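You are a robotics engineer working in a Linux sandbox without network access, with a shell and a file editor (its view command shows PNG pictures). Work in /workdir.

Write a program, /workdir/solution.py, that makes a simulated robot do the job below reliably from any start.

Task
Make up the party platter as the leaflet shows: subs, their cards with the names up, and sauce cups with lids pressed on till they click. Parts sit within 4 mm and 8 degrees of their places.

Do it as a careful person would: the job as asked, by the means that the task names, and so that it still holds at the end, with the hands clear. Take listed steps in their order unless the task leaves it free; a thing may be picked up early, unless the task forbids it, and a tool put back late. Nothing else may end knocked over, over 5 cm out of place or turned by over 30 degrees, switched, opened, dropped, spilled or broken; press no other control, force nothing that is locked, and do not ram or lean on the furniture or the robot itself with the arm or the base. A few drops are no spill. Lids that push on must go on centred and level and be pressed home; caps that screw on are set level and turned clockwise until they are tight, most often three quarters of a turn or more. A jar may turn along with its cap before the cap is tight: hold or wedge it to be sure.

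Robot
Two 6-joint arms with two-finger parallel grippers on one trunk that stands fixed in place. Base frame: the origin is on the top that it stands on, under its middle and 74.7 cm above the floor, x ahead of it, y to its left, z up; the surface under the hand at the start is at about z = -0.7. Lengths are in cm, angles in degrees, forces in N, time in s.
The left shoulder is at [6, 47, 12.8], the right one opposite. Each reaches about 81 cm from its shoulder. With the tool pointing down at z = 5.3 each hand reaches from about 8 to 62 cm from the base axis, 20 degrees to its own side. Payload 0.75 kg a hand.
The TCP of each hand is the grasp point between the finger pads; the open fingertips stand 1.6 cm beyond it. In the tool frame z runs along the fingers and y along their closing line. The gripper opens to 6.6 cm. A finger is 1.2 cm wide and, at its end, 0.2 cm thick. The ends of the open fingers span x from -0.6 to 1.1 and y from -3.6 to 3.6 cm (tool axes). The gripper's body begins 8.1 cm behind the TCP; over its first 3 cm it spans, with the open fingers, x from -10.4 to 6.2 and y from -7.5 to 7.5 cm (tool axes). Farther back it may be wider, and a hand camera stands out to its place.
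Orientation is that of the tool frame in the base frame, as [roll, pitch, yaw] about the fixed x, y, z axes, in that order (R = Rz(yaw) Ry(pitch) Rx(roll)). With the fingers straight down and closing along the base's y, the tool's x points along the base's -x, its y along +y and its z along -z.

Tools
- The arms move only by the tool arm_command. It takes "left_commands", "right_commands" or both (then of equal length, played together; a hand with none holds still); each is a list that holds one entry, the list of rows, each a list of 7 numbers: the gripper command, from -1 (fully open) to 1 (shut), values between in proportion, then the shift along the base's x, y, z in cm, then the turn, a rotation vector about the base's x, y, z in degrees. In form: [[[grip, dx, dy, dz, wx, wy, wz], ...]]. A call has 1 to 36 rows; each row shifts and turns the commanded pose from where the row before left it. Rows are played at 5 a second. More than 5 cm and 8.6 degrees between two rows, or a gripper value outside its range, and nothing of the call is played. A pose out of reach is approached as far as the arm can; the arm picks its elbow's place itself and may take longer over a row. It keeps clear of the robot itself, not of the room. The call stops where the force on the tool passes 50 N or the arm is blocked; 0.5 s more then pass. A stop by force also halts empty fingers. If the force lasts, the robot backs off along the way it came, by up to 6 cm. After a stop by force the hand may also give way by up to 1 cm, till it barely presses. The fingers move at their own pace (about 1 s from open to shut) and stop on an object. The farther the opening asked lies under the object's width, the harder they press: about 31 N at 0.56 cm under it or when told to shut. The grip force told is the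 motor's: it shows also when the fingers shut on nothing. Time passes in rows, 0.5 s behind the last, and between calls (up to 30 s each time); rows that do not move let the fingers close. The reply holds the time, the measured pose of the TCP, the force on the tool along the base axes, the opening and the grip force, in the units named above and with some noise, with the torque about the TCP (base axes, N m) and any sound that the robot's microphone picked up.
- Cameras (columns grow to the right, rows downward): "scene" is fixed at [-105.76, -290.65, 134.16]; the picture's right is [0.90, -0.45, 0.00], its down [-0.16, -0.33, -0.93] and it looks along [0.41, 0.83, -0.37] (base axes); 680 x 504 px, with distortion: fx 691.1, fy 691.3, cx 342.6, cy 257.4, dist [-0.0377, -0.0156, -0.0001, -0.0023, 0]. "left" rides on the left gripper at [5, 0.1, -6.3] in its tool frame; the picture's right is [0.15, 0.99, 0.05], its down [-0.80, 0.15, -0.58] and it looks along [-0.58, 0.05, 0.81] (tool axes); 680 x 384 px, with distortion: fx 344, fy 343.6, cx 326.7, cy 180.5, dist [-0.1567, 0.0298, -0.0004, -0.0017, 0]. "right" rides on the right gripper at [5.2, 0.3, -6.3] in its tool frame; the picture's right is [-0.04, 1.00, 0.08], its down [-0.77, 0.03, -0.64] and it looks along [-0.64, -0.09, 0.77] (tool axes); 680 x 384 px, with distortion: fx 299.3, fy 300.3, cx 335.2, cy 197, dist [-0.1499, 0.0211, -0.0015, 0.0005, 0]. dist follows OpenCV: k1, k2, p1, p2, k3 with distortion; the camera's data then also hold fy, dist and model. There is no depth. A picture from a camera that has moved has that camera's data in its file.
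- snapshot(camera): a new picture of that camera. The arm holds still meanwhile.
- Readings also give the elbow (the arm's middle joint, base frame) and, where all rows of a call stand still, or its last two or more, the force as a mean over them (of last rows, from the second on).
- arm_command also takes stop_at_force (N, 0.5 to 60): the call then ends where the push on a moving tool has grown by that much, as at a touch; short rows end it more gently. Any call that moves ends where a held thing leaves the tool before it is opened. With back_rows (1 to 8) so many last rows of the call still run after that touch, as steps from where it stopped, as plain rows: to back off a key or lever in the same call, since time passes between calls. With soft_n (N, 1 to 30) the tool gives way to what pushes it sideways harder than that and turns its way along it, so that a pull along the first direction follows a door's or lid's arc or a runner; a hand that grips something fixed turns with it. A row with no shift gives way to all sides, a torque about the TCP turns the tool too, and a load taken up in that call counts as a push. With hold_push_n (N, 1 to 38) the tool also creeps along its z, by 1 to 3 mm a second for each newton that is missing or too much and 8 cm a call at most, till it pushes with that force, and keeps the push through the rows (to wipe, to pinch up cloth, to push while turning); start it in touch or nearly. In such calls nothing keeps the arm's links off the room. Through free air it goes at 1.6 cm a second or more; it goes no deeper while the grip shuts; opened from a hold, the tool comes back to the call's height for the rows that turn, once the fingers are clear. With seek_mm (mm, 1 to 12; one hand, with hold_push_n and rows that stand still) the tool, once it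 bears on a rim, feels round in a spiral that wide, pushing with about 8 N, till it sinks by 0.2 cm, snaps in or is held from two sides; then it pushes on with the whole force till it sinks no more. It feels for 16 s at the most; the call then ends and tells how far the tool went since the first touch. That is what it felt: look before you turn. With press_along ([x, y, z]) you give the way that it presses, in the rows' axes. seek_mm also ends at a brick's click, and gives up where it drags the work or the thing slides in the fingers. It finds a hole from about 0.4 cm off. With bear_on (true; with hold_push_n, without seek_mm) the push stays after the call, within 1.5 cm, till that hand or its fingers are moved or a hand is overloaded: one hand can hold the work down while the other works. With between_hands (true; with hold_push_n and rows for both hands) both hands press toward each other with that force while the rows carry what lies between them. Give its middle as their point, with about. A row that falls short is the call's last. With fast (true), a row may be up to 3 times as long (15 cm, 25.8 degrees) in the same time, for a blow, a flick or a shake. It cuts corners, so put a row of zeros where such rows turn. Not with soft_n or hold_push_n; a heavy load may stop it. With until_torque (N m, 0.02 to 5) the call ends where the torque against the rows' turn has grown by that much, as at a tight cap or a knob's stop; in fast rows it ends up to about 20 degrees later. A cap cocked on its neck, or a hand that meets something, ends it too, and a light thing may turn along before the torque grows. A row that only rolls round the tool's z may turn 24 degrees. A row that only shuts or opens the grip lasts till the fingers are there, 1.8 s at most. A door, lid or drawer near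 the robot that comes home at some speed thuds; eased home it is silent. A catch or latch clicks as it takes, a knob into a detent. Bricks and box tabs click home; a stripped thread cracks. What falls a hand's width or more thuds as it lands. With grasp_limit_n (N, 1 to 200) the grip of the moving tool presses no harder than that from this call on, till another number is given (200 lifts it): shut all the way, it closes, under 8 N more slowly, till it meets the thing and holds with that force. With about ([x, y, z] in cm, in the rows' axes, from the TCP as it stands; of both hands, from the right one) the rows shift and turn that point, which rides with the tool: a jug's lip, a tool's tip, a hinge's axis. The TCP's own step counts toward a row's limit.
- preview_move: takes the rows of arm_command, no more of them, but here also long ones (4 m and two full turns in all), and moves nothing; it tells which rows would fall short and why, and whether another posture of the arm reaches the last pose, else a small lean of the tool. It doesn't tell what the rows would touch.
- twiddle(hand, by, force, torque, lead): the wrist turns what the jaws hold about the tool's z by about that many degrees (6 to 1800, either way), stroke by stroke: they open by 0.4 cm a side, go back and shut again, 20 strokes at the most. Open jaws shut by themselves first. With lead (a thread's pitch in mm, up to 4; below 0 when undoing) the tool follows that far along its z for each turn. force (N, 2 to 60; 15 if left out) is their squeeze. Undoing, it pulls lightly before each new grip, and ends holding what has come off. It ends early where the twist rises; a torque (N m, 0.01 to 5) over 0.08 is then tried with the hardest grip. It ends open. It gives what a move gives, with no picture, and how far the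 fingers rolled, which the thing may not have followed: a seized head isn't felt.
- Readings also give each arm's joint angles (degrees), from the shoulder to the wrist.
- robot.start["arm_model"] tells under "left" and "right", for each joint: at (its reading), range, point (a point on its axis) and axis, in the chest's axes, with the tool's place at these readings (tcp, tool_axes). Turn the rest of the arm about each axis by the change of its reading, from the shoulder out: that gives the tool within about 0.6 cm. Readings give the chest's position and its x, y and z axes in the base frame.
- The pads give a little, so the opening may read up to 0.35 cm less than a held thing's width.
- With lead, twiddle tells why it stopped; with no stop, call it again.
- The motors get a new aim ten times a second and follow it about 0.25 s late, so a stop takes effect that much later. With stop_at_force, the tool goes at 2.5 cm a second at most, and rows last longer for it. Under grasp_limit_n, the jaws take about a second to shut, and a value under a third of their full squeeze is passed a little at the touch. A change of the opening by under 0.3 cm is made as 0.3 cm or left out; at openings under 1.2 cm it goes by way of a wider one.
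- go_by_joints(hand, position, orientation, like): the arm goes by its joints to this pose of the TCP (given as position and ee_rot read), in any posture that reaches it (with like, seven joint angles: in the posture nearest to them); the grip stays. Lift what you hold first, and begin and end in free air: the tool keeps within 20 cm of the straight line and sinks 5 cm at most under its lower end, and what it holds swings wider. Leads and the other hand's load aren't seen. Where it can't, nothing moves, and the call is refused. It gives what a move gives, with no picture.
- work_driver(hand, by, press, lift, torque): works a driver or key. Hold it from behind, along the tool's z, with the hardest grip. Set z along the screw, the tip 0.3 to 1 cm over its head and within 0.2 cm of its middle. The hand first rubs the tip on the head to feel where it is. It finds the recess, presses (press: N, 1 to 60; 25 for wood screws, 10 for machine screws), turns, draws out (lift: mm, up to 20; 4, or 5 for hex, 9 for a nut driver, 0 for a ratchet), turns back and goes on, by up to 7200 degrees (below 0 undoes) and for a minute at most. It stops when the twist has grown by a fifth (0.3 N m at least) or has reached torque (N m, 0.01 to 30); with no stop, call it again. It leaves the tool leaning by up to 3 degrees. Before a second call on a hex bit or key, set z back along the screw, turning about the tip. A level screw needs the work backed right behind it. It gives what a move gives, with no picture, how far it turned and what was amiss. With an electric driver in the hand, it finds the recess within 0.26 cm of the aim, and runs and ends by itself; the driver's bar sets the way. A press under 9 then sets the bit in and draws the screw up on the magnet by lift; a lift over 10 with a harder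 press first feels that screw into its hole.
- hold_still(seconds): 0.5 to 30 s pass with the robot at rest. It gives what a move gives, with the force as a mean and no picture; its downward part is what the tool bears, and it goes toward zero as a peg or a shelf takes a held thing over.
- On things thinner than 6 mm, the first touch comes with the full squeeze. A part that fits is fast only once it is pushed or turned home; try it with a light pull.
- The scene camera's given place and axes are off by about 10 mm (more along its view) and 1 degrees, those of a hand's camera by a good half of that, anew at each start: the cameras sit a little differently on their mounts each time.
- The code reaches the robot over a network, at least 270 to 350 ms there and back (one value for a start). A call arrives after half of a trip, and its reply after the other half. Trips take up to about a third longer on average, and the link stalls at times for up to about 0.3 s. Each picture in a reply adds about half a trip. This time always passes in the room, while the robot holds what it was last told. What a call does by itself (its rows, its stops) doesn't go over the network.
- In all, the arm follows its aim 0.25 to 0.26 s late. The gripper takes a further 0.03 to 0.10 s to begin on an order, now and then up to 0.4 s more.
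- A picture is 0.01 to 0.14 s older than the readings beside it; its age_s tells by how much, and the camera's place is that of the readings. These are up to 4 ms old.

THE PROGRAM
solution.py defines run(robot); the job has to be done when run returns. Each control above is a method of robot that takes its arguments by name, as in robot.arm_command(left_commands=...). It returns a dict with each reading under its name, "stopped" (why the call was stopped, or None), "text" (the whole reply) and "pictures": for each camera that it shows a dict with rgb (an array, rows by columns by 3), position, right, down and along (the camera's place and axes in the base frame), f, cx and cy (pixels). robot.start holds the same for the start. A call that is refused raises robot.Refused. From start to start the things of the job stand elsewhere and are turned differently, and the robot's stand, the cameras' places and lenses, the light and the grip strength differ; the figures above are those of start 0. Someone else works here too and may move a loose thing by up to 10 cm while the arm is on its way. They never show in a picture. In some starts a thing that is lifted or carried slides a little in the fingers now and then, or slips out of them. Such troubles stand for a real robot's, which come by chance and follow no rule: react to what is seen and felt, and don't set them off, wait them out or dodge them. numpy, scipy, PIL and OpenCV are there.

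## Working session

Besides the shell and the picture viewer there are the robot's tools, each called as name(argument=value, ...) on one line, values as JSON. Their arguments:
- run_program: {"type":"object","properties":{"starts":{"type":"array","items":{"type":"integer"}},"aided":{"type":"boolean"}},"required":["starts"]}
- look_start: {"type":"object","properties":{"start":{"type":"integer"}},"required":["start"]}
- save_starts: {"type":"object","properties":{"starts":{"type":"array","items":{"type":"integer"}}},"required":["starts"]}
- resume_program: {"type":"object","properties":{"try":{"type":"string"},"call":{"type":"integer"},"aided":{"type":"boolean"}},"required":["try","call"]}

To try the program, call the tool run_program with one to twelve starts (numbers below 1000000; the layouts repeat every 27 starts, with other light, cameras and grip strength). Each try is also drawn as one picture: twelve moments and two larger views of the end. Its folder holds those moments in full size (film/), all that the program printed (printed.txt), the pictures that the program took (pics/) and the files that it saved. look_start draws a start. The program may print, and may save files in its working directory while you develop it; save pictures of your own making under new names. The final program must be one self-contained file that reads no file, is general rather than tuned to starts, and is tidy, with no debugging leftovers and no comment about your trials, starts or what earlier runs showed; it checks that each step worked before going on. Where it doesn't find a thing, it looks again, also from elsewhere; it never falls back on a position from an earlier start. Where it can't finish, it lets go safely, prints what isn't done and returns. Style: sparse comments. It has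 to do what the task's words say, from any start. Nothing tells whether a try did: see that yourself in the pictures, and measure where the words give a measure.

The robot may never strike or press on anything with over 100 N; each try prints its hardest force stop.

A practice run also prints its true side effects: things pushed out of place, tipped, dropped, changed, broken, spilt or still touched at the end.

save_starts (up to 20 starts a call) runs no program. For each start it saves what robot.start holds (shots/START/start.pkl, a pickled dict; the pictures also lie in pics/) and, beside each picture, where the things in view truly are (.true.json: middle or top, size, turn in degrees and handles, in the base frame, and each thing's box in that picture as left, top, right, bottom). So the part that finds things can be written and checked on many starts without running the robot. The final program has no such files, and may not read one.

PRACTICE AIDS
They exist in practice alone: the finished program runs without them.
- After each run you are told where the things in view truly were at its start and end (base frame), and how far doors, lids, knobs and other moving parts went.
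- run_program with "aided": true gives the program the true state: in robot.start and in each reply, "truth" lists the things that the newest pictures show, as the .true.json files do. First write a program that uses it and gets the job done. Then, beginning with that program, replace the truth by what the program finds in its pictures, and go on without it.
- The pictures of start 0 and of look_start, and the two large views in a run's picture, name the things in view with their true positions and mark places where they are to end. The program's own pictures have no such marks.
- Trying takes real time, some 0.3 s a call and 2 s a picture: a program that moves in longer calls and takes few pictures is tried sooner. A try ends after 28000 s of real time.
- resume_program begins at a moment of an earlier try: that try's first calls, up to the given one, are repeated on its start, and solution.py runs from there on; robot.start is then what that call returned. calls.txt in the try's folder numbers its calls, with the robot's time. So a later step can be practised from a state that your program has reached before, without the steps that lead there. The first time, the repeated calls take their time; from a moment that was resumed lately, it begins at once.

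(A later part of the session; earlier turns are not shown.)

```bash
cd /workdir; cat src/b_vision.py src/c_arm.py
```

```text
# ---------------------------------------------------------------- pictures and edges

def as_bytes(image):
    return np.clip(image + 0.5, 0, 255).astype(np.uint8)


class View:
    """One picture with its lens. T is the camera's pose; free is how far each pixel sees, in thirds of a cm."""

    def __init__(self, picture):
        self.rgb = np.ascontiguousarray(picture["rgb"])
        self.T = pose(picture["position"], Rotation.from_matrix(
            np.c_[picture["right"], picture["down"], picture["along"]]).as_matrix())
        self.f = np.array([picture["f"], picture.get("fy", picture["f"])])
        self.centre = np.array([picture["cx"], picture["cy"]])
        self.dist = np.array(picture.get("dist", np.zeros(5)), float)
        self.size = np.array(self.rgb.shape[1::-1])
        self.free = np.full(self.rgb.shape[:2], 255, np.uint8)
        grey = self.rgb.astype(np.float32).mean(2)
        self.grey = as_bytes(grey)
        self.grain = 1.5 * np.median(np.abs(grey - cv2.blur(grey, (3, 3)))[::3, ::3]) + 0.2
        self.layers = {}

    def layer(self, make, *args):
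        key = (make.__name__, args)
        if key not in self.layers:
            self.layers[key] = as_bytes(make(self.rgb.astype(np.float32), *args))
        return self.layers[key]

    def lens(self, P):
        """Pixels of points in the camera's axes."""
        z = np.maximum(P[..., 2], 0.05)
        x, y = P[..., 0] / z, P[..., 1] / z
        k1, k2, p1, p2, k3 = self.dist.tolist()
        r2 = np.minimum(x * x + y * y, 5.0)
        g = 1 + r2 * (k1 + r2 * (k2 + r2 * k3))
        return np.stack([x * g + 2 * p1 * x * y + p2 * (r2 + 2 * x * x),
                         y * g + p1 * (r2 + 2 * y * y) + 2 * p2 * x * y], -1) * self.f + self.centre

    def project(self, points):
        return self.lens(apply(inv(self.T), points))

    def rays(self, pixels):
        K = np.array([[self.f[0], 0, self.centre[0]], [0, self.f[1], self.centre[1]], [0, 0, 1]])
        flat = cv2.undistortPointsIter(np.asarray(pixels, float).reshape(-1, 1, 2), K, self.dist, None, None,
                                       (cv2.TERM_CRITERIA_COUNT, 30, 0))[:, 0]
        return unit(np.c_[flat, np.ones(len(flat))]) @ self.T[:3, :3].T

    def on_level(self, pixels, z):
        d = self.rays(pixels)
        return self.T[:3, 3] + d * ((z - self.T[2, 3]) / np.minimum(d[:, 2], -0.02))[:, None]

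    def clear(self, P, px=None, margin=3):
        """Which points, in the camera's axes, are in the picture and not hidden."""
        px = self.lens(P) if px is None else px
        ok = P[..., 2] > 0.46 * np.hypot(P[..., 0], P[..., 1])
        for k in (0, 1):
            ok &= (px[..., k] > margin) & (px[..., k] < self.size[k] - 1 - margin)
        at = (px * ok[..., None] + 0.5).astype(int)
        return ok & (self.free[at[..., 1], at[..., 0]] > np.minimum(3 * P[..., 2], 254))

    def sees(self, points):
        return self.clear(apply(inv(self.T), points))

    def hide(self, P, grow):
        """Notes that a convex body, given by corners in the camera's axes, hides what is behind it."""
        P = P[P[:, 2] > 0.2]
        if len(P) < 3:
            return
        hull = P[cv2.convexHull((P[:, :2] / P[:, 2:]).astype(np.float32), returnPoints=False)[:, 0]]
        t = np.linspace(0, 1, 10, endpoint=False)[None, :, None]
        rim = (hull[:, None] * (1 - t) + np.roll(hull, -1, 0)[:, None] * t).reshape(-1, 3)
        px = np.round(np.clip(self.lens(rim), -5000, 5000)).astype(np.int32)
        shadow, depth = np.full_like(self.free, 255), int(min(3 * P[:, 2].mean(), 255))
        cv2.fillPoly(shadow, [px], depth)
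        cv2.polylines(shadow, [px], True, depth, 2 * grow)
        self.free = np.minimum(self.free, shadow)

    def without(self, solids):
        """The same view with what the solids hide left out."""
        view = copy.copy(self)
        for solid in solids:
            view.hide(apply(inv(self.T), solid.corners()), 4)
        return view

    def probe(self, image, points):
        """The image's values at the points, and which of the points are in sight."""
        P = apply(inv(self.T), points).astype(np.float32)
        px = self.lens(P)
        return sample(image, px), self.clear(P, px)


def sample(image, px):
    px = np.asarray(px, np.float32)
    flat = px.reshape(len(px), -1, 2)
    out = cv2.remap(image, flat[..., 0], flat[..., 1], cv2.INTER_LINEAR, borderMode=cv2.BORDER_REPLICATE)
    return out.reshape(px.shape[:-1] + image.shape[2:]).astype(np.float32)


class Edges:
    """Points on a model's edges with the edges' direction and a direction towards their brighter side."""

    def __init__(self, points, along, bright):
        self.points = np.asarray(points, float)
        self.along = np.broadcast_to(along, self.points.shape).astype(float)
        self.bright = np.broadcast_to(bright, self.points.shape).astype(float)

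    def __len__(self):
        return len(self.points)

    def __getitem__(self, keep):
        return Edges(self.points[keep], self.along[keep], self.bright[keep])

    def scaled(self, factor):
        return Edges(self.points * factor, self.along, self.bright)

    def facing(self, eye):
        return np.sum(unit(eye - self.points) * self.bright, 1)

    def placed(self, T):
        return Edges(apply(T, self.points), self.along @ T[:3, :3].T, self.bright @ T[:3, :3].T)

    @staticmethod
    def join(parts):
        return Edges(*(np.vstack([getattr(p, name) for p in parts]) for name in ("points", "along", "bright")))

    @staticmethod
    def line(a, b, bright, count, inset=0.06):
        a, b = np.array(a, float), np.array(b, float)
        return Edges(a + np.linspace(inset, 1 - inset, count)[:, None] * (b - a), unit(b - a), bright)

    @staticmethod
    def circle(centre, radius, count, sign=1):
        a = np.linspace(0, 2 * np.pi, count, endpoint=False)
        out = np.c_[np.cos(a), np.sin(a), 0 * a]
        return Edges(np.array(centre) + radius * out, np.cross(UP, out), sign * out)

    @staticmethod
    def rectangle(centre, half, density):
        (x, y, z), (a, b) = centre, half
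        return Edges.join(
            [Edges.line((x - a, y + s * b, z), (x + a, y + s * b, z), (0, s, 0), int(density * a) + 1) for s in (1, -1)]
            + [Edges.line((x + s * a, y - b, z), (x + s * a, y + b, z), (s, 0, 0), int(density * b) + 1,
                          0.06 if b > 1 else 0.5) for s in (1, -1)])

    def pixels(self, view):
        """Pixels and unit normals, towards the brighter side, of edges in the camera's axes."""
        px, ahead, aside = view.lens(self.points + 0.02 * np.array([0 * self.along, self.along, self.bright]))
        n = unit(ahead - px)[:, ::-1] * [-1, 1]
        return px, n * np.where(np.sum(n * (aside - px), 1) < 0, -1, 1)[:, None]


def edge_response(image, px, n, reach, ridge=False):
    """Strength of a step (or of a bright line) at each half pixel along the normals."""
    steps = np.arange(-2 * reach - 12, 2 * reach + 13) / 2
    t = np.c_[-n[:, 1], n[:, 0]]
    grid = px[:, None, None] + steps[None, :, None, None] * n[:, None, None] \
        + np.array([-2.0, -1.0, 0.0, 1.0, 2.0])[None, None, :, None] * t[:, None, None]
    profile = sample(image, grid).mean(2)
    if ridge:
        smooth = ndimage.gaussian_filter1d(profile, 1.6, axis=1)
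        sides = [smooth - np.roll(ndimage.minimum_filter1d(smooth, 9, axis=1), k, 1) for k in (7, -7)]
        response = np.minimum(-12 * ndimage.gaussian_filter1d(profile, 2.6, axis=1, order=2), np.minimum(*sides))
    else:
        response = 6 * ndimage.gaussian_filter1d(profile, 1.6, axis=1, order=1)
    return steps[11:-11], response[:, 11:-11]


def find_edges(image, px, n, reach, least, ridge=False):
    """Offsets along the normals of the likeliest edges, and their weights (0 where there is none)."""
    steps, g = edge_response(image, px, n, reach, ridge)
    mid = g[:, 1:-1]
    peak = (mid >= g[:, :-2]) & (mid > g[:, 2:]) & (mid > least)
    score = np.where(peak, np.sqrt(np.abs(mid)) * np.exp(-0.8 * (steps[1:-1] / reach) ** 2), 0)
    k = score.argmax(1) + 1
    rows = np.arange(len(px))
    a, b, c = g[rows, k - 1], g[rows, k], g[rows, k + 1]
    offset = steps[k] + 0.25 * (a - c) / np.minimum(a - 2 * b + c, -1e-6)
    found = score.max(1) > 0
    return np.where(found, offset, 0), np.where(found, np.minimum(1, b / (4 * least)), 0)


class Fit:
    """A model's pose, with what speaks for it."""

    def __init__(self, T):
        self.T = T
        self.tried = self.hits = 0
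        self.information = np.zeros((6, 6))

    @property
    def share(self):
        return self.hits / max(self.tried, 1)

    @property
    def merit(self):
        return self.hits * self.share


def slopes(view, T, points, normals):
    """How far model points move along their normals in the picture for each nudge of the model's pose."""
    P = apply(T, points)
    px = view.lens(P + 1e-3 * np.r_[np.zeros((1, 3)), T[:3, :3].T][:, None])
    g = np.sum((px[1:] - px[0]) * normals, 2).T / 1e-3
    return px[0], np.c_[g, np.radians(np.cross(points, g))]


def match_edges(view, model, T, reach):
    """Rows of model point, matching pixel, normal and weight, and the number of points tried."""
    found, tried = [np.zeros((0, 8))], 0
    for edges, image, least, ridge in model(view, inv(T)[:3, 3]):
        edges = edges[view.clear(apply(T, edges.points))]
        if len(edges):
            px, n = edges.placed(T).pixels(view)
            offset, weight = find_edges(image, px, n, reach, least, ridge)
            found.append(np.c_[edges.points, px + offset[:, None] * n, n, weight][weight > 0])
            tried += len(edges)
    return np.vstack(found), tried


def fit_edges(views, model, T, spread, reaches, start=None):
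    """Pulls a model onto the pictures. model(view, eye) lists (edges, image, least strength, ridge)."""
    fit = Fit(T if start is None else start)
    prior = np.linalg.inv(spread) if np.ndim(spread) == 2 else np.diag(1 / np.square(spread))
    for reach in reaches:
        matches = [match_edges(view, model, inv(view.T) @ fit.T, reach) for view in views]
        fit.tried, fit.hits = sum(tried for _, tried in matches), 0
        if sum(len(found) for found, _ in matches) < 6:
            break
        every = np.vstack([found for found, _ in matches])
        for width in (0.6, 0.35, 0.2, 0.15):
            px, J = map(np.vstack, zip(*(slopes(view, inv(view.T) @ fit.T, found[:, :3], found[:, 5:7])
                                         for view, (found, _) in zip(views, matches))))
            miss = np.sum((every[:, 3:5] - px) * every[:, 5:7], 1)
            scale = max(width * reach, 0.6)
            w = every[:, 7] / (1 + (miss / scale) ** 2) ** 2 / scale ** 2
            fit.information = J.T @ (J * w[:, None])
            gone = inv(T) @ fit.T
            pull = prior @ np.r_[gone[:3, 3], turn_of(gone)]
            fit.T = fit.T @ nudge(np.linalg.solve(fit.information + prior, J.T @ (w * miss) - pull))
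        fit.hits = int(np.sum(np.abs(miss) < max(1.2, 0.3 * reach)))
    return fit


# ---------------------------------------------------------------- arms

OPEN = 6.6
TIP = np.array([0.35, 0.0, 1.6])
# Cross-sections of a finger: z, least and greatest x, and inner and outer face beyond half the opening.
FINGER = [(1.61, -0.14, 0.86, 0.0, 0.17), (0.6, -0.5, 1.06, 0.1, 0.63), (-0.9, -1.03, 1.35, 0.24, 1.3),
          (-2.5, -1.6, 1.66, 0.4, 2.02), (-3.1, -1.8, 1.8, 0.45, 3.1), (-4.0, -2.13, 2.0, 0.55, 3.75),
          (-5.5, -2.7, 2.2, 0.7, 3.9), (-8.1, -2.9, 2.2, 0.9, 4.2)]


def finger_bodies(width):
    for side in (1, -1):
        rings = [[(x, side * (y + width / 2), z) for x in (x0, x1) for y in (y0, y1)] for z, x0, x1, y0, y1 in FINGER]
        for a, b in zip(rings, rings[1:]):
            yield np.array(a + b)


def finger_edges(width):
    parts = []
    for side in (1, -1):
        for a, b, bright, count in (((0.855, 0.165, 1.6), (1.565, 1.79, -2.0), (1, 1, 1), 20),
                                    ((0.7, 0.0, 1.61), (0.0, 0.0, 1.61), (0, -1, 1), 5),
                                    ((-0.14, -0.005, 1.6), (-2.13, 0.545, -4.0), (0, -1, 0), 20)):
            ends = (np.array([a, b]) + [0, width / 2, 0]) * [1, side, 1]
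            parts.append(Edges.line(*ends, np.array(bright) * [1, side, 1], count))
    return Edges.join(parts)


class Blocked(Exception):
    pass


class Arm:
    """Moves one arm in true coordinates, making up for its joint errors and its friction."""

    # Spread of the joint offsets, the base's shift and tilt, and the camera's shift and turn.
    SPREAD = np.array([1.5, 0.8, 0.8, 3, 2, 3] + [0.6, 0.4, 0.3, 0.4, 0.4] + [0.6] * 3 + [0.5] * 3)
    JOINTS = [0, 1, 3, 4, 5, 6]
    # Each joint rests off its command by its drag, its drag and its sag under load, and a local bias.
    PLAY = np.array([[0.3, 0.1, 0.15, 0.22, 0.11, 0.36], [0, 0.17, 0.25, 0, 0, 0], [0, 0.36, 0.4, 0.3, 0.5, 0], [0] * 6])
    PLAY_SPREAD = np.array([[0.06] * 6, [0, 0.04, 0.06, 0, 0, 0], [0, 0.06, 0.1, 0.3, 0.3, 0], [0.08] * 6])
    STIFFNESS = np.radians([6000, 27000, 25000, 8000, 8000, 1500])

    def __init__(self, robot, name):
        self.robot, self.name = robot, name
        start = robot.start
        model, chest = start["arm_model"][name], np.array(start["chest position"])
        self.kin = Kinematics(model, chest)
        self.side = np.sign(self.kin.shoulder[1])
        tool = pose(np.array(model["tcp"]) + chest, Rotation.from_matrix(np.array(model["tool_axes"]).T).as_matrix())
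        self.signs = np.sign(np.sum(self.kin.chain(self.kin.inverse(tool))[2] * np.array(model["axis"])[self.JOINTS], 1))
        picture = start["pictures"].get(name) or robot.snapshot(camera=name)["pictures"][name]
        self.given_mount = inv(tool) @ View(picture).T
        self.set_errors(np.zeros(len(self.SPREAD)))
        self.read(start)
        self.asked = self.width
        self.play = self.PLAY.copy()
        self.doubt = np.diag(np.r_[np.zeros(6), self.PLAY_SPREAD.ravel()] ** 2)
        self.lose_aim(0.3)
        self.load = None

    def set_errors(self, errors):
        self.errors = errors
        about = pose(self.kin.shoulder)
        self.base = about @ nudge([*errors[6:11], 0]) @ inv(about)
        self.mount = self.given_mount @ nudge(errors[11:])

    def true(self, q):
        return self.base @ self.kin.forward(q + self.errors[:6])

    def motor(self, T):
        return self.kin.inverse(inv(self.base) @ T) - self.errors[:6]

    def reaches(self, T, slack=0.7):
        return self.kin.reaches(inv(self.base) @ T, slack, 7.0)

    def drawn_in(self, T, slack=0.9):
        """The pose, moved level towards the shoulder as far as needed to be in reach."""
        w = T[:3, 3] - T[:3, 2] * self.kin.hand - apply(self.base, self.kin.shoulder)
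        most = np.sqrt(max((self.kin.upper + self.kin.fore - slack) ** 2 - w[2] ** 2, 100))
        return shifted(T, -heading(bearing(w)) * max(np.hypot(*w[:2]) - most, 0))

    @property
    def T(self):
        return self.true(self.q)

    def read(self, reply):
        self.reply = reply
        q = self.signs * np.array(reply[self.name + "_joint angles"])[self.JOINTS]
        T, points, axes = self.kin.chain(q)
        J = np.radians(np.cross(axes, T[:3, 3] - points)).T
        miss = np.array(reply[self.name + "_position"]) - T[:3, 3]
        self.q = q + J.T @ np.linalg.solve(J @ J.T + 0.15 * np.eye(3), miss)
        self.width = reply[self.name + "_gripper_width"]
        self.force = np.array(reply.get(self.name + "_mean force", reply[self.name + "_ft_force"]))
        self.heard = reply["text"].partition("heard:")[2].partition("\n")[0]

    def send(self, steps, **options):
        grip = float(np.clip(1 - 2 * self.asked / OPEN, -1, 1))
        rows = [[grip, *map(float, step)] for step in steps]
        self.read(self.robot.arm_command(**{self.name + "_commands": [rows]}, **options))
        return not self.reply["stopped"] and "out of reach" not in self.reply["text"]

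    def lag_terms(self, q, way):
        T, points, axes = self.kin.chain(q)
        levers = [-np.cross(axes, c - points)[:, 2] / 30 for c in (points[2], points[3], T[:3, 3])]
        weight = levers[0] * (np.arange(6) < 2) + levers[1] + 0.7 * levers[2]
        return np.array([-way, -way * np.abs(weight), weight, np.ones(6)])

    def aim_for(self, q, way, push=0.0):
        """What to command for the joints to come to q, with the fingertips pushing straight down."""
        T, points, axes = self.kin.chain(q)
        strain = -push * np.cross(axes, apply(T, TIP) - points)[:, 2] / self.STIFFNESS
        return self.kin.forward(q + strain - np.sum(self.lag_terms(q, way) * self.play, 0))

    def lose_aim(self, by=1.0):
        self.aim = self.aim_for(self.q, np.zeros(6))
        self.doubt[:6], self.doubt[:, :6] = 0, 0
        self.doubt[:6, :6] = by ** 2 * np.eye(6)

    def follow(self, path, rest=1, free=True, push=0.0, **options):
        """Plays poses one a row. Each joint is led by its lag, which free moves keep measuring."""
        start, aim, steps = self.q, self.aim, []
        q, way, run, pace = start, np.zeros(6), np.zeros(6), 0
        for T in path:
            change = self.motor(T) - q
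            go = np.abs(change) > 0.03
            run = np.where(go & (np.sign(change) != way), 0, run) + go * np.abs(change)
            way = np.where(go, np.sign(change), way)
            q, pace = q + go * change, 0.5 * pace + np.abs(change).max()
            last, aim = aim, self.aim_for(q, way, push)
            step = difference(aim, last)
            pieces = int(max(np.linalg.norm(step[:3]) / 4.95, np.linalg.norm(step[3:]) / 8.5)) + 1
            steps += [step / pieces] * pieces
        steps += [np.zeros(6)] * rest
        for k in range(0, len(steps), 36):
            if not self.send(steps[k:k + 36], **options):
                self.lose_aim()
                raise Blocked(self.reply["stopped"] or "out of reach")
        self.aim = aim
        fade = np.r_[np.ones(24), [np.exp(-np.abs(q - start).max() / 30)] * 6]
        self.doubt = self.doubt * np.outer(fade, fade) + np.diag((1 - fade ** 2) * self.PLAY_SPREAD[3, 0] ** 2)
        if free:
            self.learn_play(q, way, np.where(run > 0.1, 0.06 + 0.015 * pace, np.where(way, 0.12, 10)))

    def learn_play(self, q, way, noise):
        T, points, axes = self.kin.chain(q)
        J = np.c_[np.radians(np.cross(axes, T[:3, 3] - points)), axes @ T[:3, :3]].T
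        H = np.hstack([np.linalg.inv(J), *map(np.diag, self.lag_terms(q, way))])
        gain = self.doubt @ H.T @ np.linalg.inv(H @ self.doubt @ H.T + np.diag(noise ** 2))
        change = gain @ (self.q - q)
        self.aim = shifted(self.aim @ pose(R=turn(change[3:6])), change[:3])
        self.play += change[6:].reshape(4, 6)
        self.doubt -= gain @ H @ self.doubt

    def line(self, A, B, step=3.0):
        d = difference(B, A)
        count = int(max(np.linalg.norm(d[:3]) / step, np.linalg.norm(d[3:]) / 7)) + 1
        return [moved(A, d * k / count) for k in range(1, count + 1)]

    def arc(self, A, B, step=4.2):
        """A way on which the wrist swings round the shoulder while the tool turns about the vertical."""
        qa, qb = self.motor(A), self.motor(B)
        about = (qb[0] - qa[0]) - (qb[5] - qa[5])
        M = B[:3, :3] @ A[:3, :3].T
        yaw = about + wrap(bearing([M[0, 0] + M[1, 1], M[1, 0] - M[0, 1]]) - about)
        lean = turn_of(rot_z(-yaw) @ M)
        wrists = [T[:3, 3] - T[:3, 2] * self.kin.hand - self.kin.shoulder for T in (A, B)]
        a, b = (np.array([bearing(w), np.hypot(*w[:2]), w[2]]) for w in wrists)

        def at(t):
            swing, out, up = a + t * (b - a)
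            R = rot_z(t * yaw) @ turn(t * lean) @ A[:3, :3]
            return pose(self.kin.shoulder + heading(swing) * out + up * UP + R[:, 2] * self.kin.hand, R)

        probe = [at(t) for t in np.linspace(0, 1, 9)]
        d = np.array([difference(n, p) for p, n in zip(probe, probe[1:])])
        count = int(8 * max(np.linalg.norm(d[:, :3], axis=1).max() / step, np.linalg.norm(d[:, 3:], axis=1).max() / 7.8)) + 1
        return [at(k / count) for k in range(1, count + 1)]

    def glide(self, T, step=3.0, **options):
        self.follow(self.line(self.T, T, step), **options)

    def settle(self, T, within=0.06, tries=3):
        for _ in range(tries):
            d = difference(T, self.T)
            if np.linalg.norm(d[:3] * [1, 1, 0.5]) < within and np.linalg.norm(d[3:]) < 8 * within:
                break
            self.follow([T], rest=2)

    def jaws(self, width, force=None):
        self.asked = width
        self.send([np.zeros(6)], **({"grasp_limit_n": force} if force else {}))

    def look(self):
        view = View(self.robot.snapshot(camera=self.name)["pictures"][self.name])
        view.hand, view.width = self.name, self.width
        view.q = self.kin.inverse(view.T @ inv(self.given_mount))
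        return self.locate(view)

    def locate(self, view):
        view.tool = self.true(view.q)
        view.T = view.tool @ self.mount
        view.free = np.full_like(view.free, 255)
        for body in finger_bodies(view.width):
            view.hide(apply(inv(self.mount), body), 5)
        return view

    def spot(self, swing, out, z, yaw=0.0, pitch=-12.0):
        """A pose given round the shoulder; swing and yaw count towards the other arm."""
        return pose(self.kin.shoulder * [1, 1, 0] + heading(-self.side * swing) * out + z * UP,
                    downward(-self.side * (swing + yaw), pitch))

    def aimed_at(self, point, distance, R):
        """The pose with axes R that has the point in view just beyond the fingertips."""
        eye = self.mount[:3, 3]
        return pose(point - R @ (eye + distance * unit(np.array([1.6, 0, 1.6]) - eye)), R)
```

```bash
cd /workdir; cat src/d_platter.py src/g_survey.py src/x_harness.py
```

```text
# ---------------------------------------------------------------- platter and calibration

class Platter:
    """Its frame lies in the middle of its top, with y towards the card slots. Sizes are for scale 1."""

    HALF, HEIGHT, DEPTH = (16.0, 12.63), 1.78, 1.265
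    POCKETS = [[(x, y, 0) for y in (6.093, -1.265)] for x in (-10.32, 0, 10.32)]
    SLOTS = [(x, 11.167, 0) for x in (-10.32, 0, 10.32)]
    WELLS = [(7.79 * k, -8.948, 0) for k in (-1.5, -0.5, 0.5, 1.5)]
    RIM = Edges.rectangle((0, 0, 0), HALF, 2.5)
    FOOT = Edges.rectangle((0, 0, -HEIGHT), HALF, 2.5)
    HOLLOWS = Edges.join([Edges.rectangle(c, (4.584, 3.005), 2.5) for c in sum(POCKETS, [])]
                         + [Edges.circle(c, 2.577, 24) for c in WELLS])
    SLITS = Edges.join([Edges.rectangle(c, (3.25, 0.172), 2.5) for c in SLOTS])

    def __init__(self, T, scale):
        self.T, self.scale = T, scale

    @property
    def table(self):
        return self.T[2, 3] - self.HEIGHT * self.scale

    def outline(self, view, eye):
        rim, foot = self.RIM.scaled(self.scale), self.FOOT.scaled(self.scale)
        return [(Edges.join([rim[rim.facing(eye) < 0], foot[foot.facing(eye) > 0]]), view.layer(not_black), 12, False)]

    def model(self, view, eye):
        rim, hollows, slits = (e.scaled(self.scale) for e in (self.RIM, self.HOLLOWS, self.SLITS))
        return [(Edges.join([rim[rim.facing(eye) < 0], hollows[hollows.facing(eye) < -0.12], slits]),
                 view.grey, 1 + 1.5 * view.grain, False)]

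    def lock(self, view, T, spread=(2, 2, 1.5, 3, 3, 5), tries=8):
        """Fits the platter in a view from a rough guess of its pose."""
        best = fit_edges([view], self.model, T, spread, (14, 9, 6, 4, 3))
        random = np.random.default_rng(0)
        for k in range(tries):
            if best.share > 0.9:
                break
            start = T @ nudge(random.normal(size=6) * spread * min(0.1 * k, 0.5))
            start = fit_edges([view], self.outline, T, spread, (35, 22, 14, 8), start).T
            best = max(best, fit_edges([view], self.model, T, spread, (12, 8, 5, 3, 3), start), key=lambda f: f.merit)
        return best

    def search(self, view):
        rough, best = black_oblong([view], self.scale, self.T[2, 3]), Fit(self.T)
        for extra in (0, 180, 90, 270):
            fit = self.lock(view, rough @ pose(R=rot_z(extra)), (3, 3, 3, 4, 4, 8), 4)
            best = max(best, fit, key=lambda f: f.share * (f.hits > 120))
            if best.share > 0.93:
                break
        return best


def not_black(rgb):
    return np.minimum(2 * rgb.max(2) - rgb.min(2), 170)


def level_grid(x, y, z, pitch):
    X, Y = np.meshgrid(np.arange(*x, pitch), np.arange(*y, pitch), indexing="ij")
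    return np.stack([X, Y, np.full_like(X, z)], -1)


def black_oblong(views, scale, top):
    """The rough pose, either way round, of what looks most like the platter."""
    pitch = 0.6
    grid = level_grid((5, 70), (-55, 55), top, pitch)
    tones, seen = map(np.array, zip(*(view.probe(view.layer(not_black), grid) for view in views)))
    black = (np.sum(seen * np.clip((135 - tones) / 25, -1, 1), 0) / np.maximum(seen.sum(0), 1)).astype(np.float32)
    around = level_grid((-23.4, 23.5), (-23.4, 23.5), 0, pitch)
    guesses = []
    for yaw in range(0, 180, 6):
        beyond = (np.abs(around @ rot_z(yaw))[..., :2] - np.multiply(Platter.HALF, scale)).max(2)
        score = cv2.filter2D(black, -1, np.where(beyond < 0, 1.0, -1.5 * (beyond < 3)), borderType=cv2.BORDER_CONSTANT)
        guesses.append((score.max(), pose(grid[np.unravel_index(score.argmax(), score.shape)], rot_z(yaw))))
    return max(guesses, key=lambda guess: guess[0])[1]


def measure_mount(arm, views):
    """Fits of the fingers in the given views; they tie the camera to the fingertips."""
    shifts = np.array(list(itertools.product(np.arange(-1.6, 1.61, 0.16), repeat=3)))
    score = 0
    for view in views:
        edges = finger_edges(view.width)[::3].placed(inv(arm.given_mount))
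        n = edges.pixels(view)[1]
        px = view.lens(edges.points + shifts[:, None])
        image = view.layer(not_black)
        score = score + sum(sample(image, px + d * n) - sample(image, px - d * n) for d in (3, 7)).sum(1)
    start = pose(shifts[score.argmax()]) @ inv(arm.given_mount)
    fits = []
    for view in views:
        view.free = np.full_like(view.free, 255)
        fit = fit_edges([view], lambda v, eye: [(finger_edges(v.width), v.grey, 8, False)],
                        view.T @ start, (0.3, 0.3, 0.3, 1, 1, 1), (10, 6, 4, 3))
        fit.T = inv(view.T) @ fit.T
        if fit.share > 0.6:
            fits.append(fit)
    return fits


def twists(frame, points, axes):
    """Nudges of a frame for a degree about each of the axes through the points."""
    return np.c_[np.radians(np.cross(axes, frame[:3, 3] - points)) @ frame[:3, :3], axes @ frame[:3, :3]].T


def slides(frame, axes):
    return np.c_[axes @ frame[:3, :3], 0 * axes].T


def calibrate(arms, platter, sights, fingers):
    """Solves for both arms' errors and the platter's pose and scale. Returns each sight's misfit."""
    n = len(Arm.SPREAD)
    spread = np.r_[Arm.SPREAD, Arm.SPREAD, 1e3, 1e3, 0.6, 1e3, 0.06]
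    for _ in range(5):
        now = np.r_[arms[0].errors, arms[1].errors, 0, 0, platter.T[2, 3] - 1.2, 0, platter.scale - 0.96]
        H, g, misfits = np.diag(spread ** -2), -now * spread ** -2, []

        def add(fit, seen, expected, J, factor=1.0):
            gone = inv(seen) @ expected
            miss = np.r_[gone[:3, 3], turn_of(gone)]
            W = np.linalg.inv(np.linalg.inv(fit.information * factor + 1e-6 * np.eye(6))
                              + np.diag([0.02] * 3 + [0.04] * 3) ** 2)
            misfit = miss @ W @ miss
            W /= 1 + misfit / 25
            H[:] += J.T @ W @ J
            g[:] -= J.T @ W @ miss
            return misfit

        for k, arm in enumerate(arms):
            for fit in fingers[arm.name]:
                J, axes = np.zeros((6, len(g))), arm.mount[:3, :3].T
                J[:, k * n + 11:k * n + n] = -np.c_[slides(pose(), axes), twists(pose(), arm.mount[:3, 3], axes)]
                add(fit, fit.T, inv(arm.mount), J, 0.05)
        for view, fit, scale in sights:
            k = HANDS.index(view.hand)
            arm, P = arms[k], platter.T
            tool, points, axes = arm.kin.chain(view.q + arm.errors[:6])
            camera = arm.base @ tool @ arm.mount
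            J = np.zeros((6, len(g)))
            J[:, k * n:k * n + n] = -np.c_[
                twists(P, apply(arm.base, points), axes @ arm.base[:3, :3].T), slides(P, np.eye(3)),
                twists(P, arm.kin.shoulder, np.eye(3)[:2]), slides(P, camera[:3, :3].T),
                twists(P, camera[:3, 3], camera[:3, :3].T)]
            J[:, -5:-1] = np.eye(6)[:, [0, 1, 2, 5]]
            J[:3, -1] = inv(fit.T)[:3, 3] / scale
            misfits.append(add(fit, pose(fit.T[:3, 3] * platter.scale / scale, fit.T), inv(camera) @ P, J, 0.1))
        step = np.linalg.solve(H, g)
        for k, arm in enumerate(arms):
            arm.set_errors(arm.errors + step[k * n:k * n + n])
        platter.T = platter.T @ nudge([*step[-5:-2], 0, 0, step[-2]])
        platter.scale += step[-1]
    return misfits


# ---------------------------------------------------------------- getting to know the table

class Failure(Exception):
    pass


class Survey:
    """Looks the table over, calibrates both arms on the platter and finds the parts."""

    PARK = (5, 22, 22, 0, -20)
    ROUND = ((-5, 18, 21, -35, -25), (0, 27, 24, -65, -15), (0, 42, 22, -50, -12), (0, 44, 22, 0, -8), (22, 44, 22, 0, -8),
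             (24, 28, 23, 0, -22), (12, 15, 21, 0, -28), (42, 15, 21, 0, -28), (72, 15, 21, 0, -28), (95, 22, 22, 0, -22),
             (72, 28, 23, 0, -22), (48, 28, 23, 0, -22), (45, 42, 22, 0, -12), (70, 40, 22, 0, -12))
    ANGLES = ((0, 25, 0, 26), (-45, 20, -10, 21), (-85, 0, 15, 24), (-10, -8, 20, 27),
              (15, 0, -20, 20), (50, 15, 10, 25), (90, -5, -15, 21), (130, -15, -10, 24))

    def __init__(self, robot):
        self.arms = [Arm(robot, name) for name in HANDS]
        self.platter = Platter(pose((0, 0, 1.2)), 0.96)
        self.views, self.sights, self.fingers = [], [], {name: [] for name in HANDS}

    def look_from(self, arm, T):
        arm.follow(arm.arc(arm.T, T))
        self.views.append(arm.look())
        return self.views[-1]

    def park(self, arm):
        arm.follow(arm.arc(arm.T, arm.spot(*self.PARK)))

    def adjust(self):
        calibrate(self.arms, self.platter, self.sights, self.fingers)
        for view in self.views:
            self.arms[HANDS.index(view.hand)].locate(view)

    def count(self, arm):
        return sum(view.hand == arm.name for view, _, _ in self.sights)

    def sight(self, arm, view):
        fit = self.platter.lock(view, self.platter.T, tries=4) if self.count(arm) else self.platter.search(view)
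        if fit.hits > 100 and fit.share > 0.85:
            if not self.sights:
                self.platter.T = pose(fit.T[:3, 3], rot_z(bearing(fit.T[:3, 0])))
            fit.T = inv(view.T) @ fit.T
            self.sights.append((view, fit, self.platter.scale))
            self.adjust()

    def study_platter(self, arm):
        earlier = [view for view in self.views if view.hand == arm.name]
        for farther in (0, 4):
            for yaw, pitch, roll, distance in self.ANGLES:
                centre = self.platter.T[:3, 3]
                R = downward(bearing(centre - arm.kin.shoulder) - arm.side * yaw, pitch, -arm.side * roll)
                T = arm.drawn_in(arm.aimed_at(centre, distance + farther, R), 2.5)
                T[0, 3], T[2, 3] = min(T[0, 3], 42), max(T[2, 3], 14)
                if arm.reaches(T):
                    self.sight(arm, self.look_from(arm, T))
            if self.count(arm) >= 5:
                break
        else:
            raise Failure(f"the {arm.name} hand can't make out the platter")
        for view in earlier:
            if view.sees(apply(self.platter.T, Platter.HOLLOWS.points)).mean() > 0.3:
                self.sight(arm, view)
        x, y, _ = self.platter.T[:3, 3]
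        self.look_from(arm, arm.drawn_in(pose((min(x + 4, 44), y + arm.side * 5, 20), downward(0, 22)), 2))
        self.park(arm)

    def get_bearings(self):
        for arm in self.arms:
            arm.glide(arm.drawn_in(shifted(arm.T, max(24 - arm.T[2, 3], 0) * UP)))
            for arm.asked, out in ((2.5, 30), (4.5, 26), (OPEN, 22)):
                self.look_from(arm, arm.spot(5, out, 22, 0, -20))
            self.fingers[arm.name] = measure_mount(arm, self.views[-3:])
        self.adjust()
        for arm in self.arms:
            for spot in self.ROUND:
                self.look_from(arm, arm.spot(*spot))
            if arm is self.arms[0]:
                self.park(arm)
        self.platter.T = black_oblong(self.views, self.platter.scale, self.platter.T[2, 3])
        for arm in self.arms[::-1]:
            self.study_platter(arm)


import pickle, time, sys, os, traceback
class Spy:
    def __init__(s, robot):
        s.robot, s.start, s.n, s.truth, s.last = robot, robot.start, 0, {}, []
        s.log = open('log.txt', 'w', 1)
    def __getattr__(s, n):
        if n == 'Refused': return s.robot.Refused
        def f(**k):
            r = getattr(s.robot, n)(**k); s.n += 1
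            if r.get('truth'): s.last = r['truth']
            for t in r.get('truth') or []: s.truth[t['name'], tuple(t['centre'])] = t
            s.time = r.get('time_s')
            print(s.n, n, {a: (len(b[0]), round(b[0][0][0], 2)) if 'commands' in a else b for a, b in k.items()}, r['stopped'], ' | '.join(l for l in r['text'].split('\n') if not l.startswith(('chest', 'left_elbow', 'right_elbow'))), file=s.log)
            return r
        return f

def lean(v):
    return {k: x for k, x in v.__dict__.items() if k not in ('layers', 'grey', 'free')}

def save_state(job, spy, name='log.pkl'):
    pickle.dump(dict(views=[lean(v) for v in job.views], truth=list(spy.truth.values()), platter=(job.platter.T, job.platter.scale), errors=[a.errors for a in job.arms],
                     arms=[{k: v for k, v in a.__dict__.items() if k not in ('robot', 'kin', 'reply', 'load')} for a in job.arms], start=spy.start, n=spy.n), open(name, 'wb'))
    print('saved', name, 'call', spy.n)

def load_state(spy, path, K):
    L = pickle.load(open(path, 'rb'))
    spy.start = L['start']; spy.n = L['n']
    job = K(spy)
    job.platter = Platter(*L['platter'])
    for a, d in zip(job.arms, L['arms']): a.__dict__.update(d)
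    for d in L['views']:
        v = View.__new__(View); v.__dict__.update(d); v.layers = {}; v.grey = as_bytes(v.rgb.astype(np.float32).mean(2)); v.free = np.ones(v.grey.shape, np.uint8)
        job.arms[HANDS.index(v.hand)].locate(v); job.views.append(v)
    job.L = L
    return job

def run(robot):
    np.set_printoptions(precision=2, suppress=True, linewidth=200)
    sys.stdout = open('out.txt', 'w', 1)
    try:
        main(Spy(robot))
    except Exception:
        traceback.print_exc(file=sys.stdout)
```

```bash
cd /workdir; cat src/e_parts.py
```

```text
# ---------------------------------------------------------------- the parts

# Typical chromas: red less green and green less blue, over the brightest of the three.
FLAVOURS = {"ham": (0.6, 0.03), "turkey": (-0.16, -0.3), "veggie": (-0.36, 0.37)}
SAUCES = {"marinara": (0.52, 0.06), "garlic": (0.04, 0.1), "pesto": (-0.09, 0.44), "honey mustard": (0.17, 0.43)}


def tinted(rgb, flavour):
    """How much of a flavour's colour (red, blue, green) there is; over 158 counts as that colour."""
    r, g, b = np.moveaxis(rgb, -1, 0)
    if flavour == "ham":
        tint, low, high = np.minimum(r - 2 * g + b, 1.2 * (r - b)), 0.02, 0.58
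    elif flavour == "turkey":
        tint, low, high = np.minimum(b - r, 3 * (b - g)), -0.2, 0.44
    else:
        tint, low, high = np.minimum(g - r, 2 * (g - b)), -0.15, 0.33
    return np.clip((tint / (np.maximum(np.maximum(r, g), b) + 20) - low) / (high - low), 0, 1) * 255


def leafy(rgb):
    return 160 + 300 * (rgb[..., 1] - rgb[..., 0]) / (rgb[..., 0] + rgb[..., 1] + 20)


def pale(rgb):
    return 16 * np.sqrt(np.minimum(rgb[..., 1], rgb[..., 2]))


def whitest(rgb):
    tone = rgb.min(2)
    return 700 * (tone / np.percentile(tone, 99) - 0.55)


def chroma(rgb):
    return -np.diff(rgb, axis=-1) / (rgb.max(-1, keepdims=True) + 20)


def name_by_colour(colours, palette):
    """Gives each of the chromas a different name from the palette."""
    cost = np.sum((np.array(colours)[:, None] - np.array(list(palette.values()))) ** 2, 2)
    return [list(palette)[k] for k in linear_sum_assignment(cost)[1]]


def best_views(views, point, count):
    """The views that show the place round a point largest and most nearly whole."""
    ring = Edges.circle(point, 3.0, 8).points
    worth = [v.sees(ring).mean() ** 3 * v.f[0] * (v.T[2, 3] - point[2]) ** 0.5
             / np.linalg.norm(v.T[:3, 3] - point) ** 1.5 if v.T[2, 3] > point[2] else 0 for v in views]
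    return [views[k] for k in np.argsort(worth)[::-1][:count] if worth[k] > 0.15 * max(worth)]


class Solid:
    """A box, to keep the hands off, with its upright edges rounded."""

    def __init__(self, T, half, rounding=0.0):
        self.T, self.half, self.rounding = T, np.array(half, float), rounding

    def corners(self):
        out = Edges.circle((0, 0, 0), 1, 16).points @ rot_z(11.25)
        ring = np.sign(out) * (self.half - self.rounding) + out * self.rounding * 1.02
        return apply(self.T, np.r_[ring + self.half[2] * UP, ring - self.half[2] * UP])

    def distance(self, points):
        q = np.abs(apply(inv(self.T), points)) - self.half
        x, y, z = q[..., 0] + self.rounding, q[..., 1] + self.rounding, q[..., 2]
        side = np.hypot(np.maximum(x, 0), np.maximum(y, 0)) + np.minimum(np.maximum(x, y), 0) - self.rounding
        return np.hypot(np.maximum(side, 0), np.maximum(z, 0)) + np.minimum(np.maximum(side, z), 0)


class Part:
    """Its frame lies in its middle, z up as it is to stand. Sizes are for scale 1."""

    def __init__(self, T, scale, flavour=None):
        self.T, self.scale, self.flavour = T, scale, flavour
        self.half = np.array(self.HALF) * scale
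        self.fit = Fit(T)

    def __str__(self):
        return f"{self.flavour or 'sauce'} {type(self).__name__.lower()}"

    @property
    def at(self):
        return self.T[:3, 3]

    def solid(self):
        return Solid(self.T, self.half)


class Coloured(Part):
    """A part that is found by its flavour's colour."""

    @classmethod
    def search(cls, views, scale, table, within, flavour):
        seeds, found = [], []
        for view in views:
            mask = cv2.morphologyEx((view.layer(tinted, flavour) > 158) * view.free, cv2.MORPH_OPEN, np.ones((3, 3)))
            _, _, stats, centres = cv2.connectedComponentsWithStats(mask)
            points = view.on_level(centres, table + 4.5 * scale)
            ranges = np.linalg.norm(points - view.T[:3, 3], axis=1)
            areas = stats[:, 4] * (ranges / view.f[0]) ** 2
            seeds += [(r / min(a, 12), p, view) for p, r, a in zip(points[1:], ranges[1:], areas[1:])
                      if 1.5 < a < 160 and r < 60 and within(p)]
        tried = []
        for _, point, view in sorted(seeds, key=lambda seed: seed[0]):
            ray = unit(point - view.T[:3, 3])
            if any(np.linalg.norm(point - p) < 2 for p in tried) or any(
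                    np.linalg.norm(np.cross(ray, part.at - point)) < 3.4 for part in found if part.fit.share > 0.75):
                continue
            tried.append(point)
            part = cls(pose(point), scale, flavour)
            if part.home_in(best_views(views, point, 5), table) > 0.55 and within(part.at):
                found.append(part)
        return found

    def agreement(self, views, Ts):
        """How well colour is there, and is missing, where the part at each of the poses would have it so."""
        points, normals, coloured = self.patches()
        P, N = placed(Ts, points * self.scale), normals @ np.swapaxes(Ts[:, :3, :3], 1, 2)
        there, count = 0, 1e-3
        for view in views:
            tint, seen = view.probe(view.layer(tinted, self.flavour), P)
            weight = seen * np.clip(N @ unit(view.T[:3, 3] - self.at) - 0.1, 0, 0.5)
            there, count = there + weight * np.clip((tint - 120) / 60, 0, 1), count + weight
        explained = there[:, coloured].sum(1)
        contrast = explained / count[:, coloured].sum(1) - there[:, ~coloured].sum(1) / count[:, ~coloured].sum(1)
        return np.maximum(contrast - 0.3, 0) * explained ** 0.4

    def home_in(self, views, table):
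        steps = np.array(list(itertools.product(np.arange(-3, 3.1, 1.0), repeat=2)))
        closer = np.array([nudge((x, y, 0, 0, 0, 18 * a)) for x, y, a in itertools.product((-0.3, 0, 0.3), repeat=3)])
        guesses = []
        for rests in self.rests():
            Ts = np.array([pose((*(self.at[:2] + step), table + z), R) for z, R in rests for step in steps])
            for _ in range(3):
                scores = self.agreement(views, Ts)
                T = Ts[scores.argmax()]
                Ts = pose(T[:3, 3]) @ closer @ pose(R=T)
            guesses.append((scores.max(), T))
        least = max(0.3, 0.7 * max(score for score, _ in guesses))
        self.choose(views, [fit_edges(views, self.model, T, self.LOOSE, self.REACHES) for score, T in guesses if score > least])
        if self.fit.share > 0.4:
            self.tell_face(views)
        return self.fit.share * (self.fit.hits > 30)

    def choose(self, views, fits):
        if fits:
            scores = self.agreement(views, np.array([fit.T for fit in fits]))
            worth = [fit.hits ** 0.3 * fit.share * score * (1 + 0.1 * max(fit.T[2, 2], 0) ** 8) for fit, score in zip(fits, scores)]
            self.fit = fits[np.argmax(worth)]
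            self.T = self.fit.T

    def tell_face(self, views):
        self.choose(views, [fit_edges(views, self.model, T, (0.5, 0.5, 0.5, 3, 4, 4), (6, 4, 4)) for T in self.faces()])


def loaf(count):
    """Evenly spaced points round a sub's cross-section, and their normals."""
    a = np.linspace(0, 2 * np.pi, 800)
    rim = np.c_[0 * a, np.cos(a), np.sin(a)]
    rim = np.sign(rim) * np.abs(rim) ** (2 / np.where(rim[:, 2:] > 0, 2.8, 4.25)) * [0, 2.68, 2.58]
    length = np.r_[0, np.cumsum(np.linalg.norm(np.diff(rim, axis=0), axis=1))]
    points = np.array([np.interp(np.arange(count) * length[-1] / count, length, r) for r in rim.T]).T
    return points, unit(np.cross(np.roll(points, -1, 0) - np.roll(points, 1, 0), (1, 0, 0)))


class Sub(Coloured):
    HALF, BAND = (4.2, 2.65, 2.55), 1.945
    LOOSE, REACHES = (1, 1, 1, 8, 12, 15), (13, 9, 6, 4)
    SECTION, NORMALS = loaf(144)
    WRAPPED = (SECTION[:, 2] > 0) | (np.abs(SECTION[:, 1]) > 1.8)

    def solid(self):
        return Solid(self.T @ pose(R=rot_y(90)), self.half[::-1], 1.5 * self.scale)

    def rests(self):
        lying = [[(self.half[2] + z, rot_z(yaw) @ rot_x(roll)) for z in (0, 1.2) for yaw in range(first, first + 90, 18)]
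                 for first in (0, 90) for roll in (0, 180)]
        return lying + [[(self.half[0] + z, rot_z(yaw) @ rot_y(90)) for z in (0, 1.2) for yaw in range(0, 360, 45)]]

    def faces(self):
        if abs(self.T[2, 0]) > 0.7:
            return [self.T @ pose(R=rot_x(roll)) for roll in range(0, 360, 30)]
        level = rot_z(bearing(self.T[:3, 0])) @ rot_y(-np.degrees(np.arcsin(self.T[2, 0])))
        return [pose(self.at, level @ rot_x(roll + lean)) for roll in range(0, 360, 90) for lean in (0, 25, -25)]

    def patches(self):
        along = np.repeat([-3.8, -2.6, -1.4, 0, 1.4, 2.6, 3.8], 12)
        return (np.tile(self.SECTION[::12], (7, 1)) + along[:, None] * [1, 0, 0], np.tile(self.NORMALS[::12], (7, 1)),
                (np.abs(along) < self.BAND) & np.tile(self.WRAPPED[::12], 7))

    def model(self, view, eye):
        eye, x = eye / self.scale, np.array([self.BAND, 0, 0])
        facing = np.sum(unit(eye - self.SECTION) * self.NORMALS, 1)
        every = 4 if eye @ eye > 150 else 2
        seen = np.flatnonzero((facing * self.WRAPPED)[::every] > 0.2) * every
        band = [Edges(self.SECTION[seen] + s * x, np.cross(x, self.NORMALS[seen]), -s * x) for s in (1, -1)]
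        for k in np.flatnonzero((facing * np.roll(facing, 1) < 0) & self.WRAPPED):
            band.append(Edges.line(self.SECTION[k] - x, self.SECTION[k] + x, -self.NORMALS[k], 8, 0.1))
        for k in np.flatnonzero((self.WRAPPED != np.roll(self.WRAPPED, 1)) & (facing > 0.3)):
            band.append(Edges.line(self.SECTION[k] - x, self.SECTION[k] + x, self.SECTION[k] * [0, 1, 0], 8, 0.1))
        # Lettuce lies on tomato all round.
        filling = Edges.rectangle((0, 0, 0.16), self.HALF[:2], 3.0)
        filling = filling[(filling.facing(eye) > 0.3) & (np.abs(filling.points[:, 0]) > self.BAND + 0.3)]
        return [(Edges.join(band).scaled(self.scale), view.layer(tinted, self.flavour), 35, False),
                (Edges(filling.points * self.scale, filling.along, UP), view.layer(leafy), 12, False)]


def upright_frame(half_width, low, high, y, density=4):
    return Edges.rectangle((0, (low + high) / 2, -y), (half_width, (high - low) / 2), density).placed(pose(R=rot_x(90)))


class Card(Coloured):
    HALF, LABEL = (3.13, 0.125, 3.95), (2.79, 1.06, 3.6)
    LOOSE, REACHES = (1, 1, 0.5, 3, 3, 15), (8, 6, 4)

    def rests(self):
        return [[(self.half[2] + 0.45, rot_z(yaw)) for yaw in range(first, first + 60, 12)] for first in (0, 60, 120)] \
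            + [[(self.half[1], rot_z(yaw) @ rot_x(90)) for yaw in range(0, 360, 24)]]

    def faces(self):
        return [self.T, self.T @ pose(R=rot_y(180))]

    def patches(self):
        points = np.array(list(itertools.product((-4, -2.2, 0, 2.2, 4), (-0.125, 0.125), (-0.6, 0.5, 1.7, 3.0, 3.8))))
        coloured = (np.abs(points[:, 0]) < 3) & ((points[:, 2] < self.LABEL[1]) | (points[:, 2] > self.LABEL[2]))
        return points, np.sign(points) * [0, 1, 0], coloured

    def model(self, view, eye):
        eye = eye / self.scale
        front, density = np.sign(eye[1]) * self.HALF[1], 4 if eye @ eye > 250 else 10
        rim, label = upright_frame(self.HALF[0], -2.8, self.HALF[2], 0, density), upright_frame(*self.LABEL, front, density)
        rim = rim[rim.bright[:, 2] > -0.5]
        near = rim.facing(eye) > 0
        rim = Edges(rim.points + np.where(near, -front, front)[:, None] * [0, 1, 0], rim.along, -rim.bright)
        if abs(unit(eye)[1]) < 0.15:
            # Seen edge on: both sides of the near edges, and the far end of the top.
            label, end = label[label.facing(eye) > 0], -np.sign(eye[0])
            label.points[:, 1] *= 1.1
            parts = [Edges(rim.points, rim.along, (0, front, 0))[near], Edges(label.points, label.along, (0, -front, 0)),
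                     Edges([(end * self.HALF[0], 0, self.HALF[2])] * 4, (0, 1, 0), (-end, 0, 0))]
        else:
            parts = [rim, label]
        return [(Edges.join(parts).scaled(self.scale), view.layer(tinted, self.flavour), 25, False)]


class Round(Part):
    """A part that is found by its white rim, given by radius, height and width."""

    def solid(self):
        return Solid(self.T, self.half, self.half[0])

    def white_inside(self):
        return False

    def model(self, view, eye):
        radius, height, width = np.array(self.RIM) * self.scale
        outer, middle, inner = (Edges.circle((0, 0, height), radius + k * width / 2, 48, -1 if k > 0 else 1) for k in (1, 0, -1))
        apart = middle.facing(eye) < (-0.25 if self.white_inside() else 1)
        if width * view.f[0] * eye[2] / (eye @ eye) > 5.5:
            return [(Edges.join([outer, inner[apart]]), view.layer(pale), 5 + view.grain, False)]
        return [(middle[apart], view.layer(pale), 3 + view.grain, True), (outer[~apart], view.layer(pale), 8, False)]

    @classmethod
    def search(cls, views, scale, table, within, flavour=None):
        pitch, level = 0.2, table + (cls.HALF[2] + cls.RIM[1]) * scale
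        around = level_grid((-3.6, 3.7), (-3.6, 3.7), 0, pitch)
        off = (np.linalg.norm(around, axis=2) - cls.RIM[0] * scale) / 0.22
        profile = -off * np.exp(-off ** 2 / 2)
        kernel = unit(around) * (profile / np.abs(profile).sum())[..., None]
        seeds = []
        for view in views:
            x, y, _ = view.T[:3, 3] + 15 * view.T[:3, 2]
            grid = level_grid((x - 30, x + 30), (y - 30, y + 30), level, pitch)
            tone = cv2.GaussianBlur(sample(view.layer(pale), view.project(grid)), (0, 0), 0.7)
            slope = np.array(np.gradient(tone)) * view.sees(grid)
            slope /= np.hypot(*slope) + 2.5
            score = sum(cv2.filter2D(slope[k], -1, kernel[..., k]) for k in (0, 1))
            peaks = (score > 0.15) & (score == cv2.dilate(score, np.ones((15, 15))))
            seeds += [seed for seed in zip(score[peaks], grid[peaks]) if within(seed[1])]
        tried, found = [], []
        for _, point in sorted(seeds, key=lambda seed: -seed[0]):
            if len(tried) < 60 and all(np.linalg.norm(point - p) > 0.9 for p in tried):
                tried.append(point)
                part = cls(pose(point - cls.RIM[1] * scale * UP), scale, flavour)
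                near = best_views(views, point, 5)
                part.colour = part.inside(near)
                part.fit = fit_edges(near, part.model, part.T, (0.6, 0.6, 0.04, 0.6, 0.6, 0.01), (6, 4, 4))
                part.T = part.fit.T
                if part.fit.share > 0.55 and part.fit.hits > 30 and abs(part.at[2] - table - part.half[2]) < 0.9:
                    part.colour = part.inside(near)
                    found.append(part)
        return found

    def inside(self, views):
        points = apply(self.T, Edges.circle((0, 0, self.half[2] - 0.6), 1.3 * self.scale, 16).points)
        return np.median(np.vstack([chroma(sample(v.rgb, v.project(points)))[v.sees(points)] for v in views]), 0)


class Cup(Round):
    HALF, RIM = (2.68, 2.68, 1.8), (2.61, 1.8, 0.22)

    def white_inside(self):
        return np.linalg.norm(self.colour - SAUCES["garlic"]) < 0.2


class Lid(Round):
    HALF, RIM = (3.0, 3.0, 0.5), (2.825, 0.28, 0.33)

    def model(self, view, eye):
        if eye @ eye > 130:
            return super().model(view, eye)
        # In the hand's shadow, only the outline of the opening is distinct.
        hole = Edges.circle((0, 0, self.RIM[1]), 2.73, 64).scaled(self.scale)
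        hole.points[hole.facing(eye) < 0, 2] = -self.half[2]
        return [(hole, view.layer(pale), 3 + view.grain, False)]


def distinct(parts):
    """Of finds that claim the same place, keeps the best."""
    kept = []
    for part in sorted(parts, key=lambda p: -p.fit.share * min(p.fit.hits, 90) ** 0.3):
        if all(other.solid().distance(part.at) > 1.2 and part.solid().distance(other.at) > 1.2 for other in kept):
            kept.append(part)
    return kept


class Leaflet:
    """Its frame lies in the middle of its lower edge, with y up the sheet."""

    WIDTH, HEIGHT = 42.0, 29.7

    def __init__(self, views, platter):
        self.scale, self.T = 0.97, None
        (_, y, _), foot = platter.T[:3, 3], platter.table + 0.8
        edges = self.outline()[::3]
        Ts = np.array([pose((x, y + dy, foot), rot_z(yaw - 90) @ rot_x(59))
                       for x in np.arange(44, 68, 1.2) for dy in range(-20, 21, 2) for yaw in range(-16, 17, 4)])
        pairs = [placed(Ts, edges.points + d * edges.bright) for d in (1.0, -2.0)]
        views = [v for dy in (12, -12) for v in best_views(views, np.array([58, y + dy, foot + 6]), 3)]
        score = 0
        for view in views:
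            (inner, a), (outer, b) = (view.probe(view.layer(whitest), P) for P in pairs)
            score = score + np.sum((inner - outer) * a * b, 1)
        fits = {}
        for self.scale in np.arange(0.88, 1.12, 0.025):
            fits[self.scale] = fit_edges(views, self.model, Ts[score.argmax()], (2, 1, 1.5, 3, 3, 2), (24, 16, 10, 6))
        self.scale = max(fits, key=lambda s: fits[s].merit)
        self.fit = fits[self.scale]
        self.T = self.fit.T

    def outline(self):
        edges = Edges.rectangle((0, self.HEIGHT / 2, 0), (self.WIDTH / 2, self.HEIGHT / 2), 2).scaled(self.scale)
        return Edges(edges.points, edges.along, -edges.bright)

    def model(self, view, eye):
        return [(self.outline(), view.layer(pale), 8, False)]

    def solid(self):
        half = np.array([self.WIDTH, self.HEIGHT + 2, 8]) * self.scale / 2
        return Solid(self.T @ pose((0, half[1] - 1, -half[2])), half)

    def plan_at(self):
        return self.T @ pose(np.array([13.4, 4.4, 0]) * self.scale)

    def read_plan(self, views):
        """The flavours of the columns and the sauces of the wells, from the picture from above."""
        size = 0.272 * self.scale
        frame = Platter.RIM[::3].scaled(size)
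        for view in best_views(views, self.plan_at()[:3, 3], 4):
            fit = fit_edges([view], lambda v, eye: [(frame, v.grey, 25, False)], self.plan_at(), (1, 1, 1, 2, 2, 2), (10, 6, 4))
            if fit.hits > 0.8 * len(frame):
                spots = np.array(sum(Platter.POCKETS, []) + Platter.WELLS)[:, None] + Edges.circle((0, 0, 0), 1, 8).points
                colours = np.median(chroma(sample(view.rgb, view.project(apply(fit.T, spots * size)))), 1)
                return name_by_colour(colours[:6].reshape(3, 2, 2).mean(1), FLAVOURS), name_by_colour(colours[6:], SAUCES)
```

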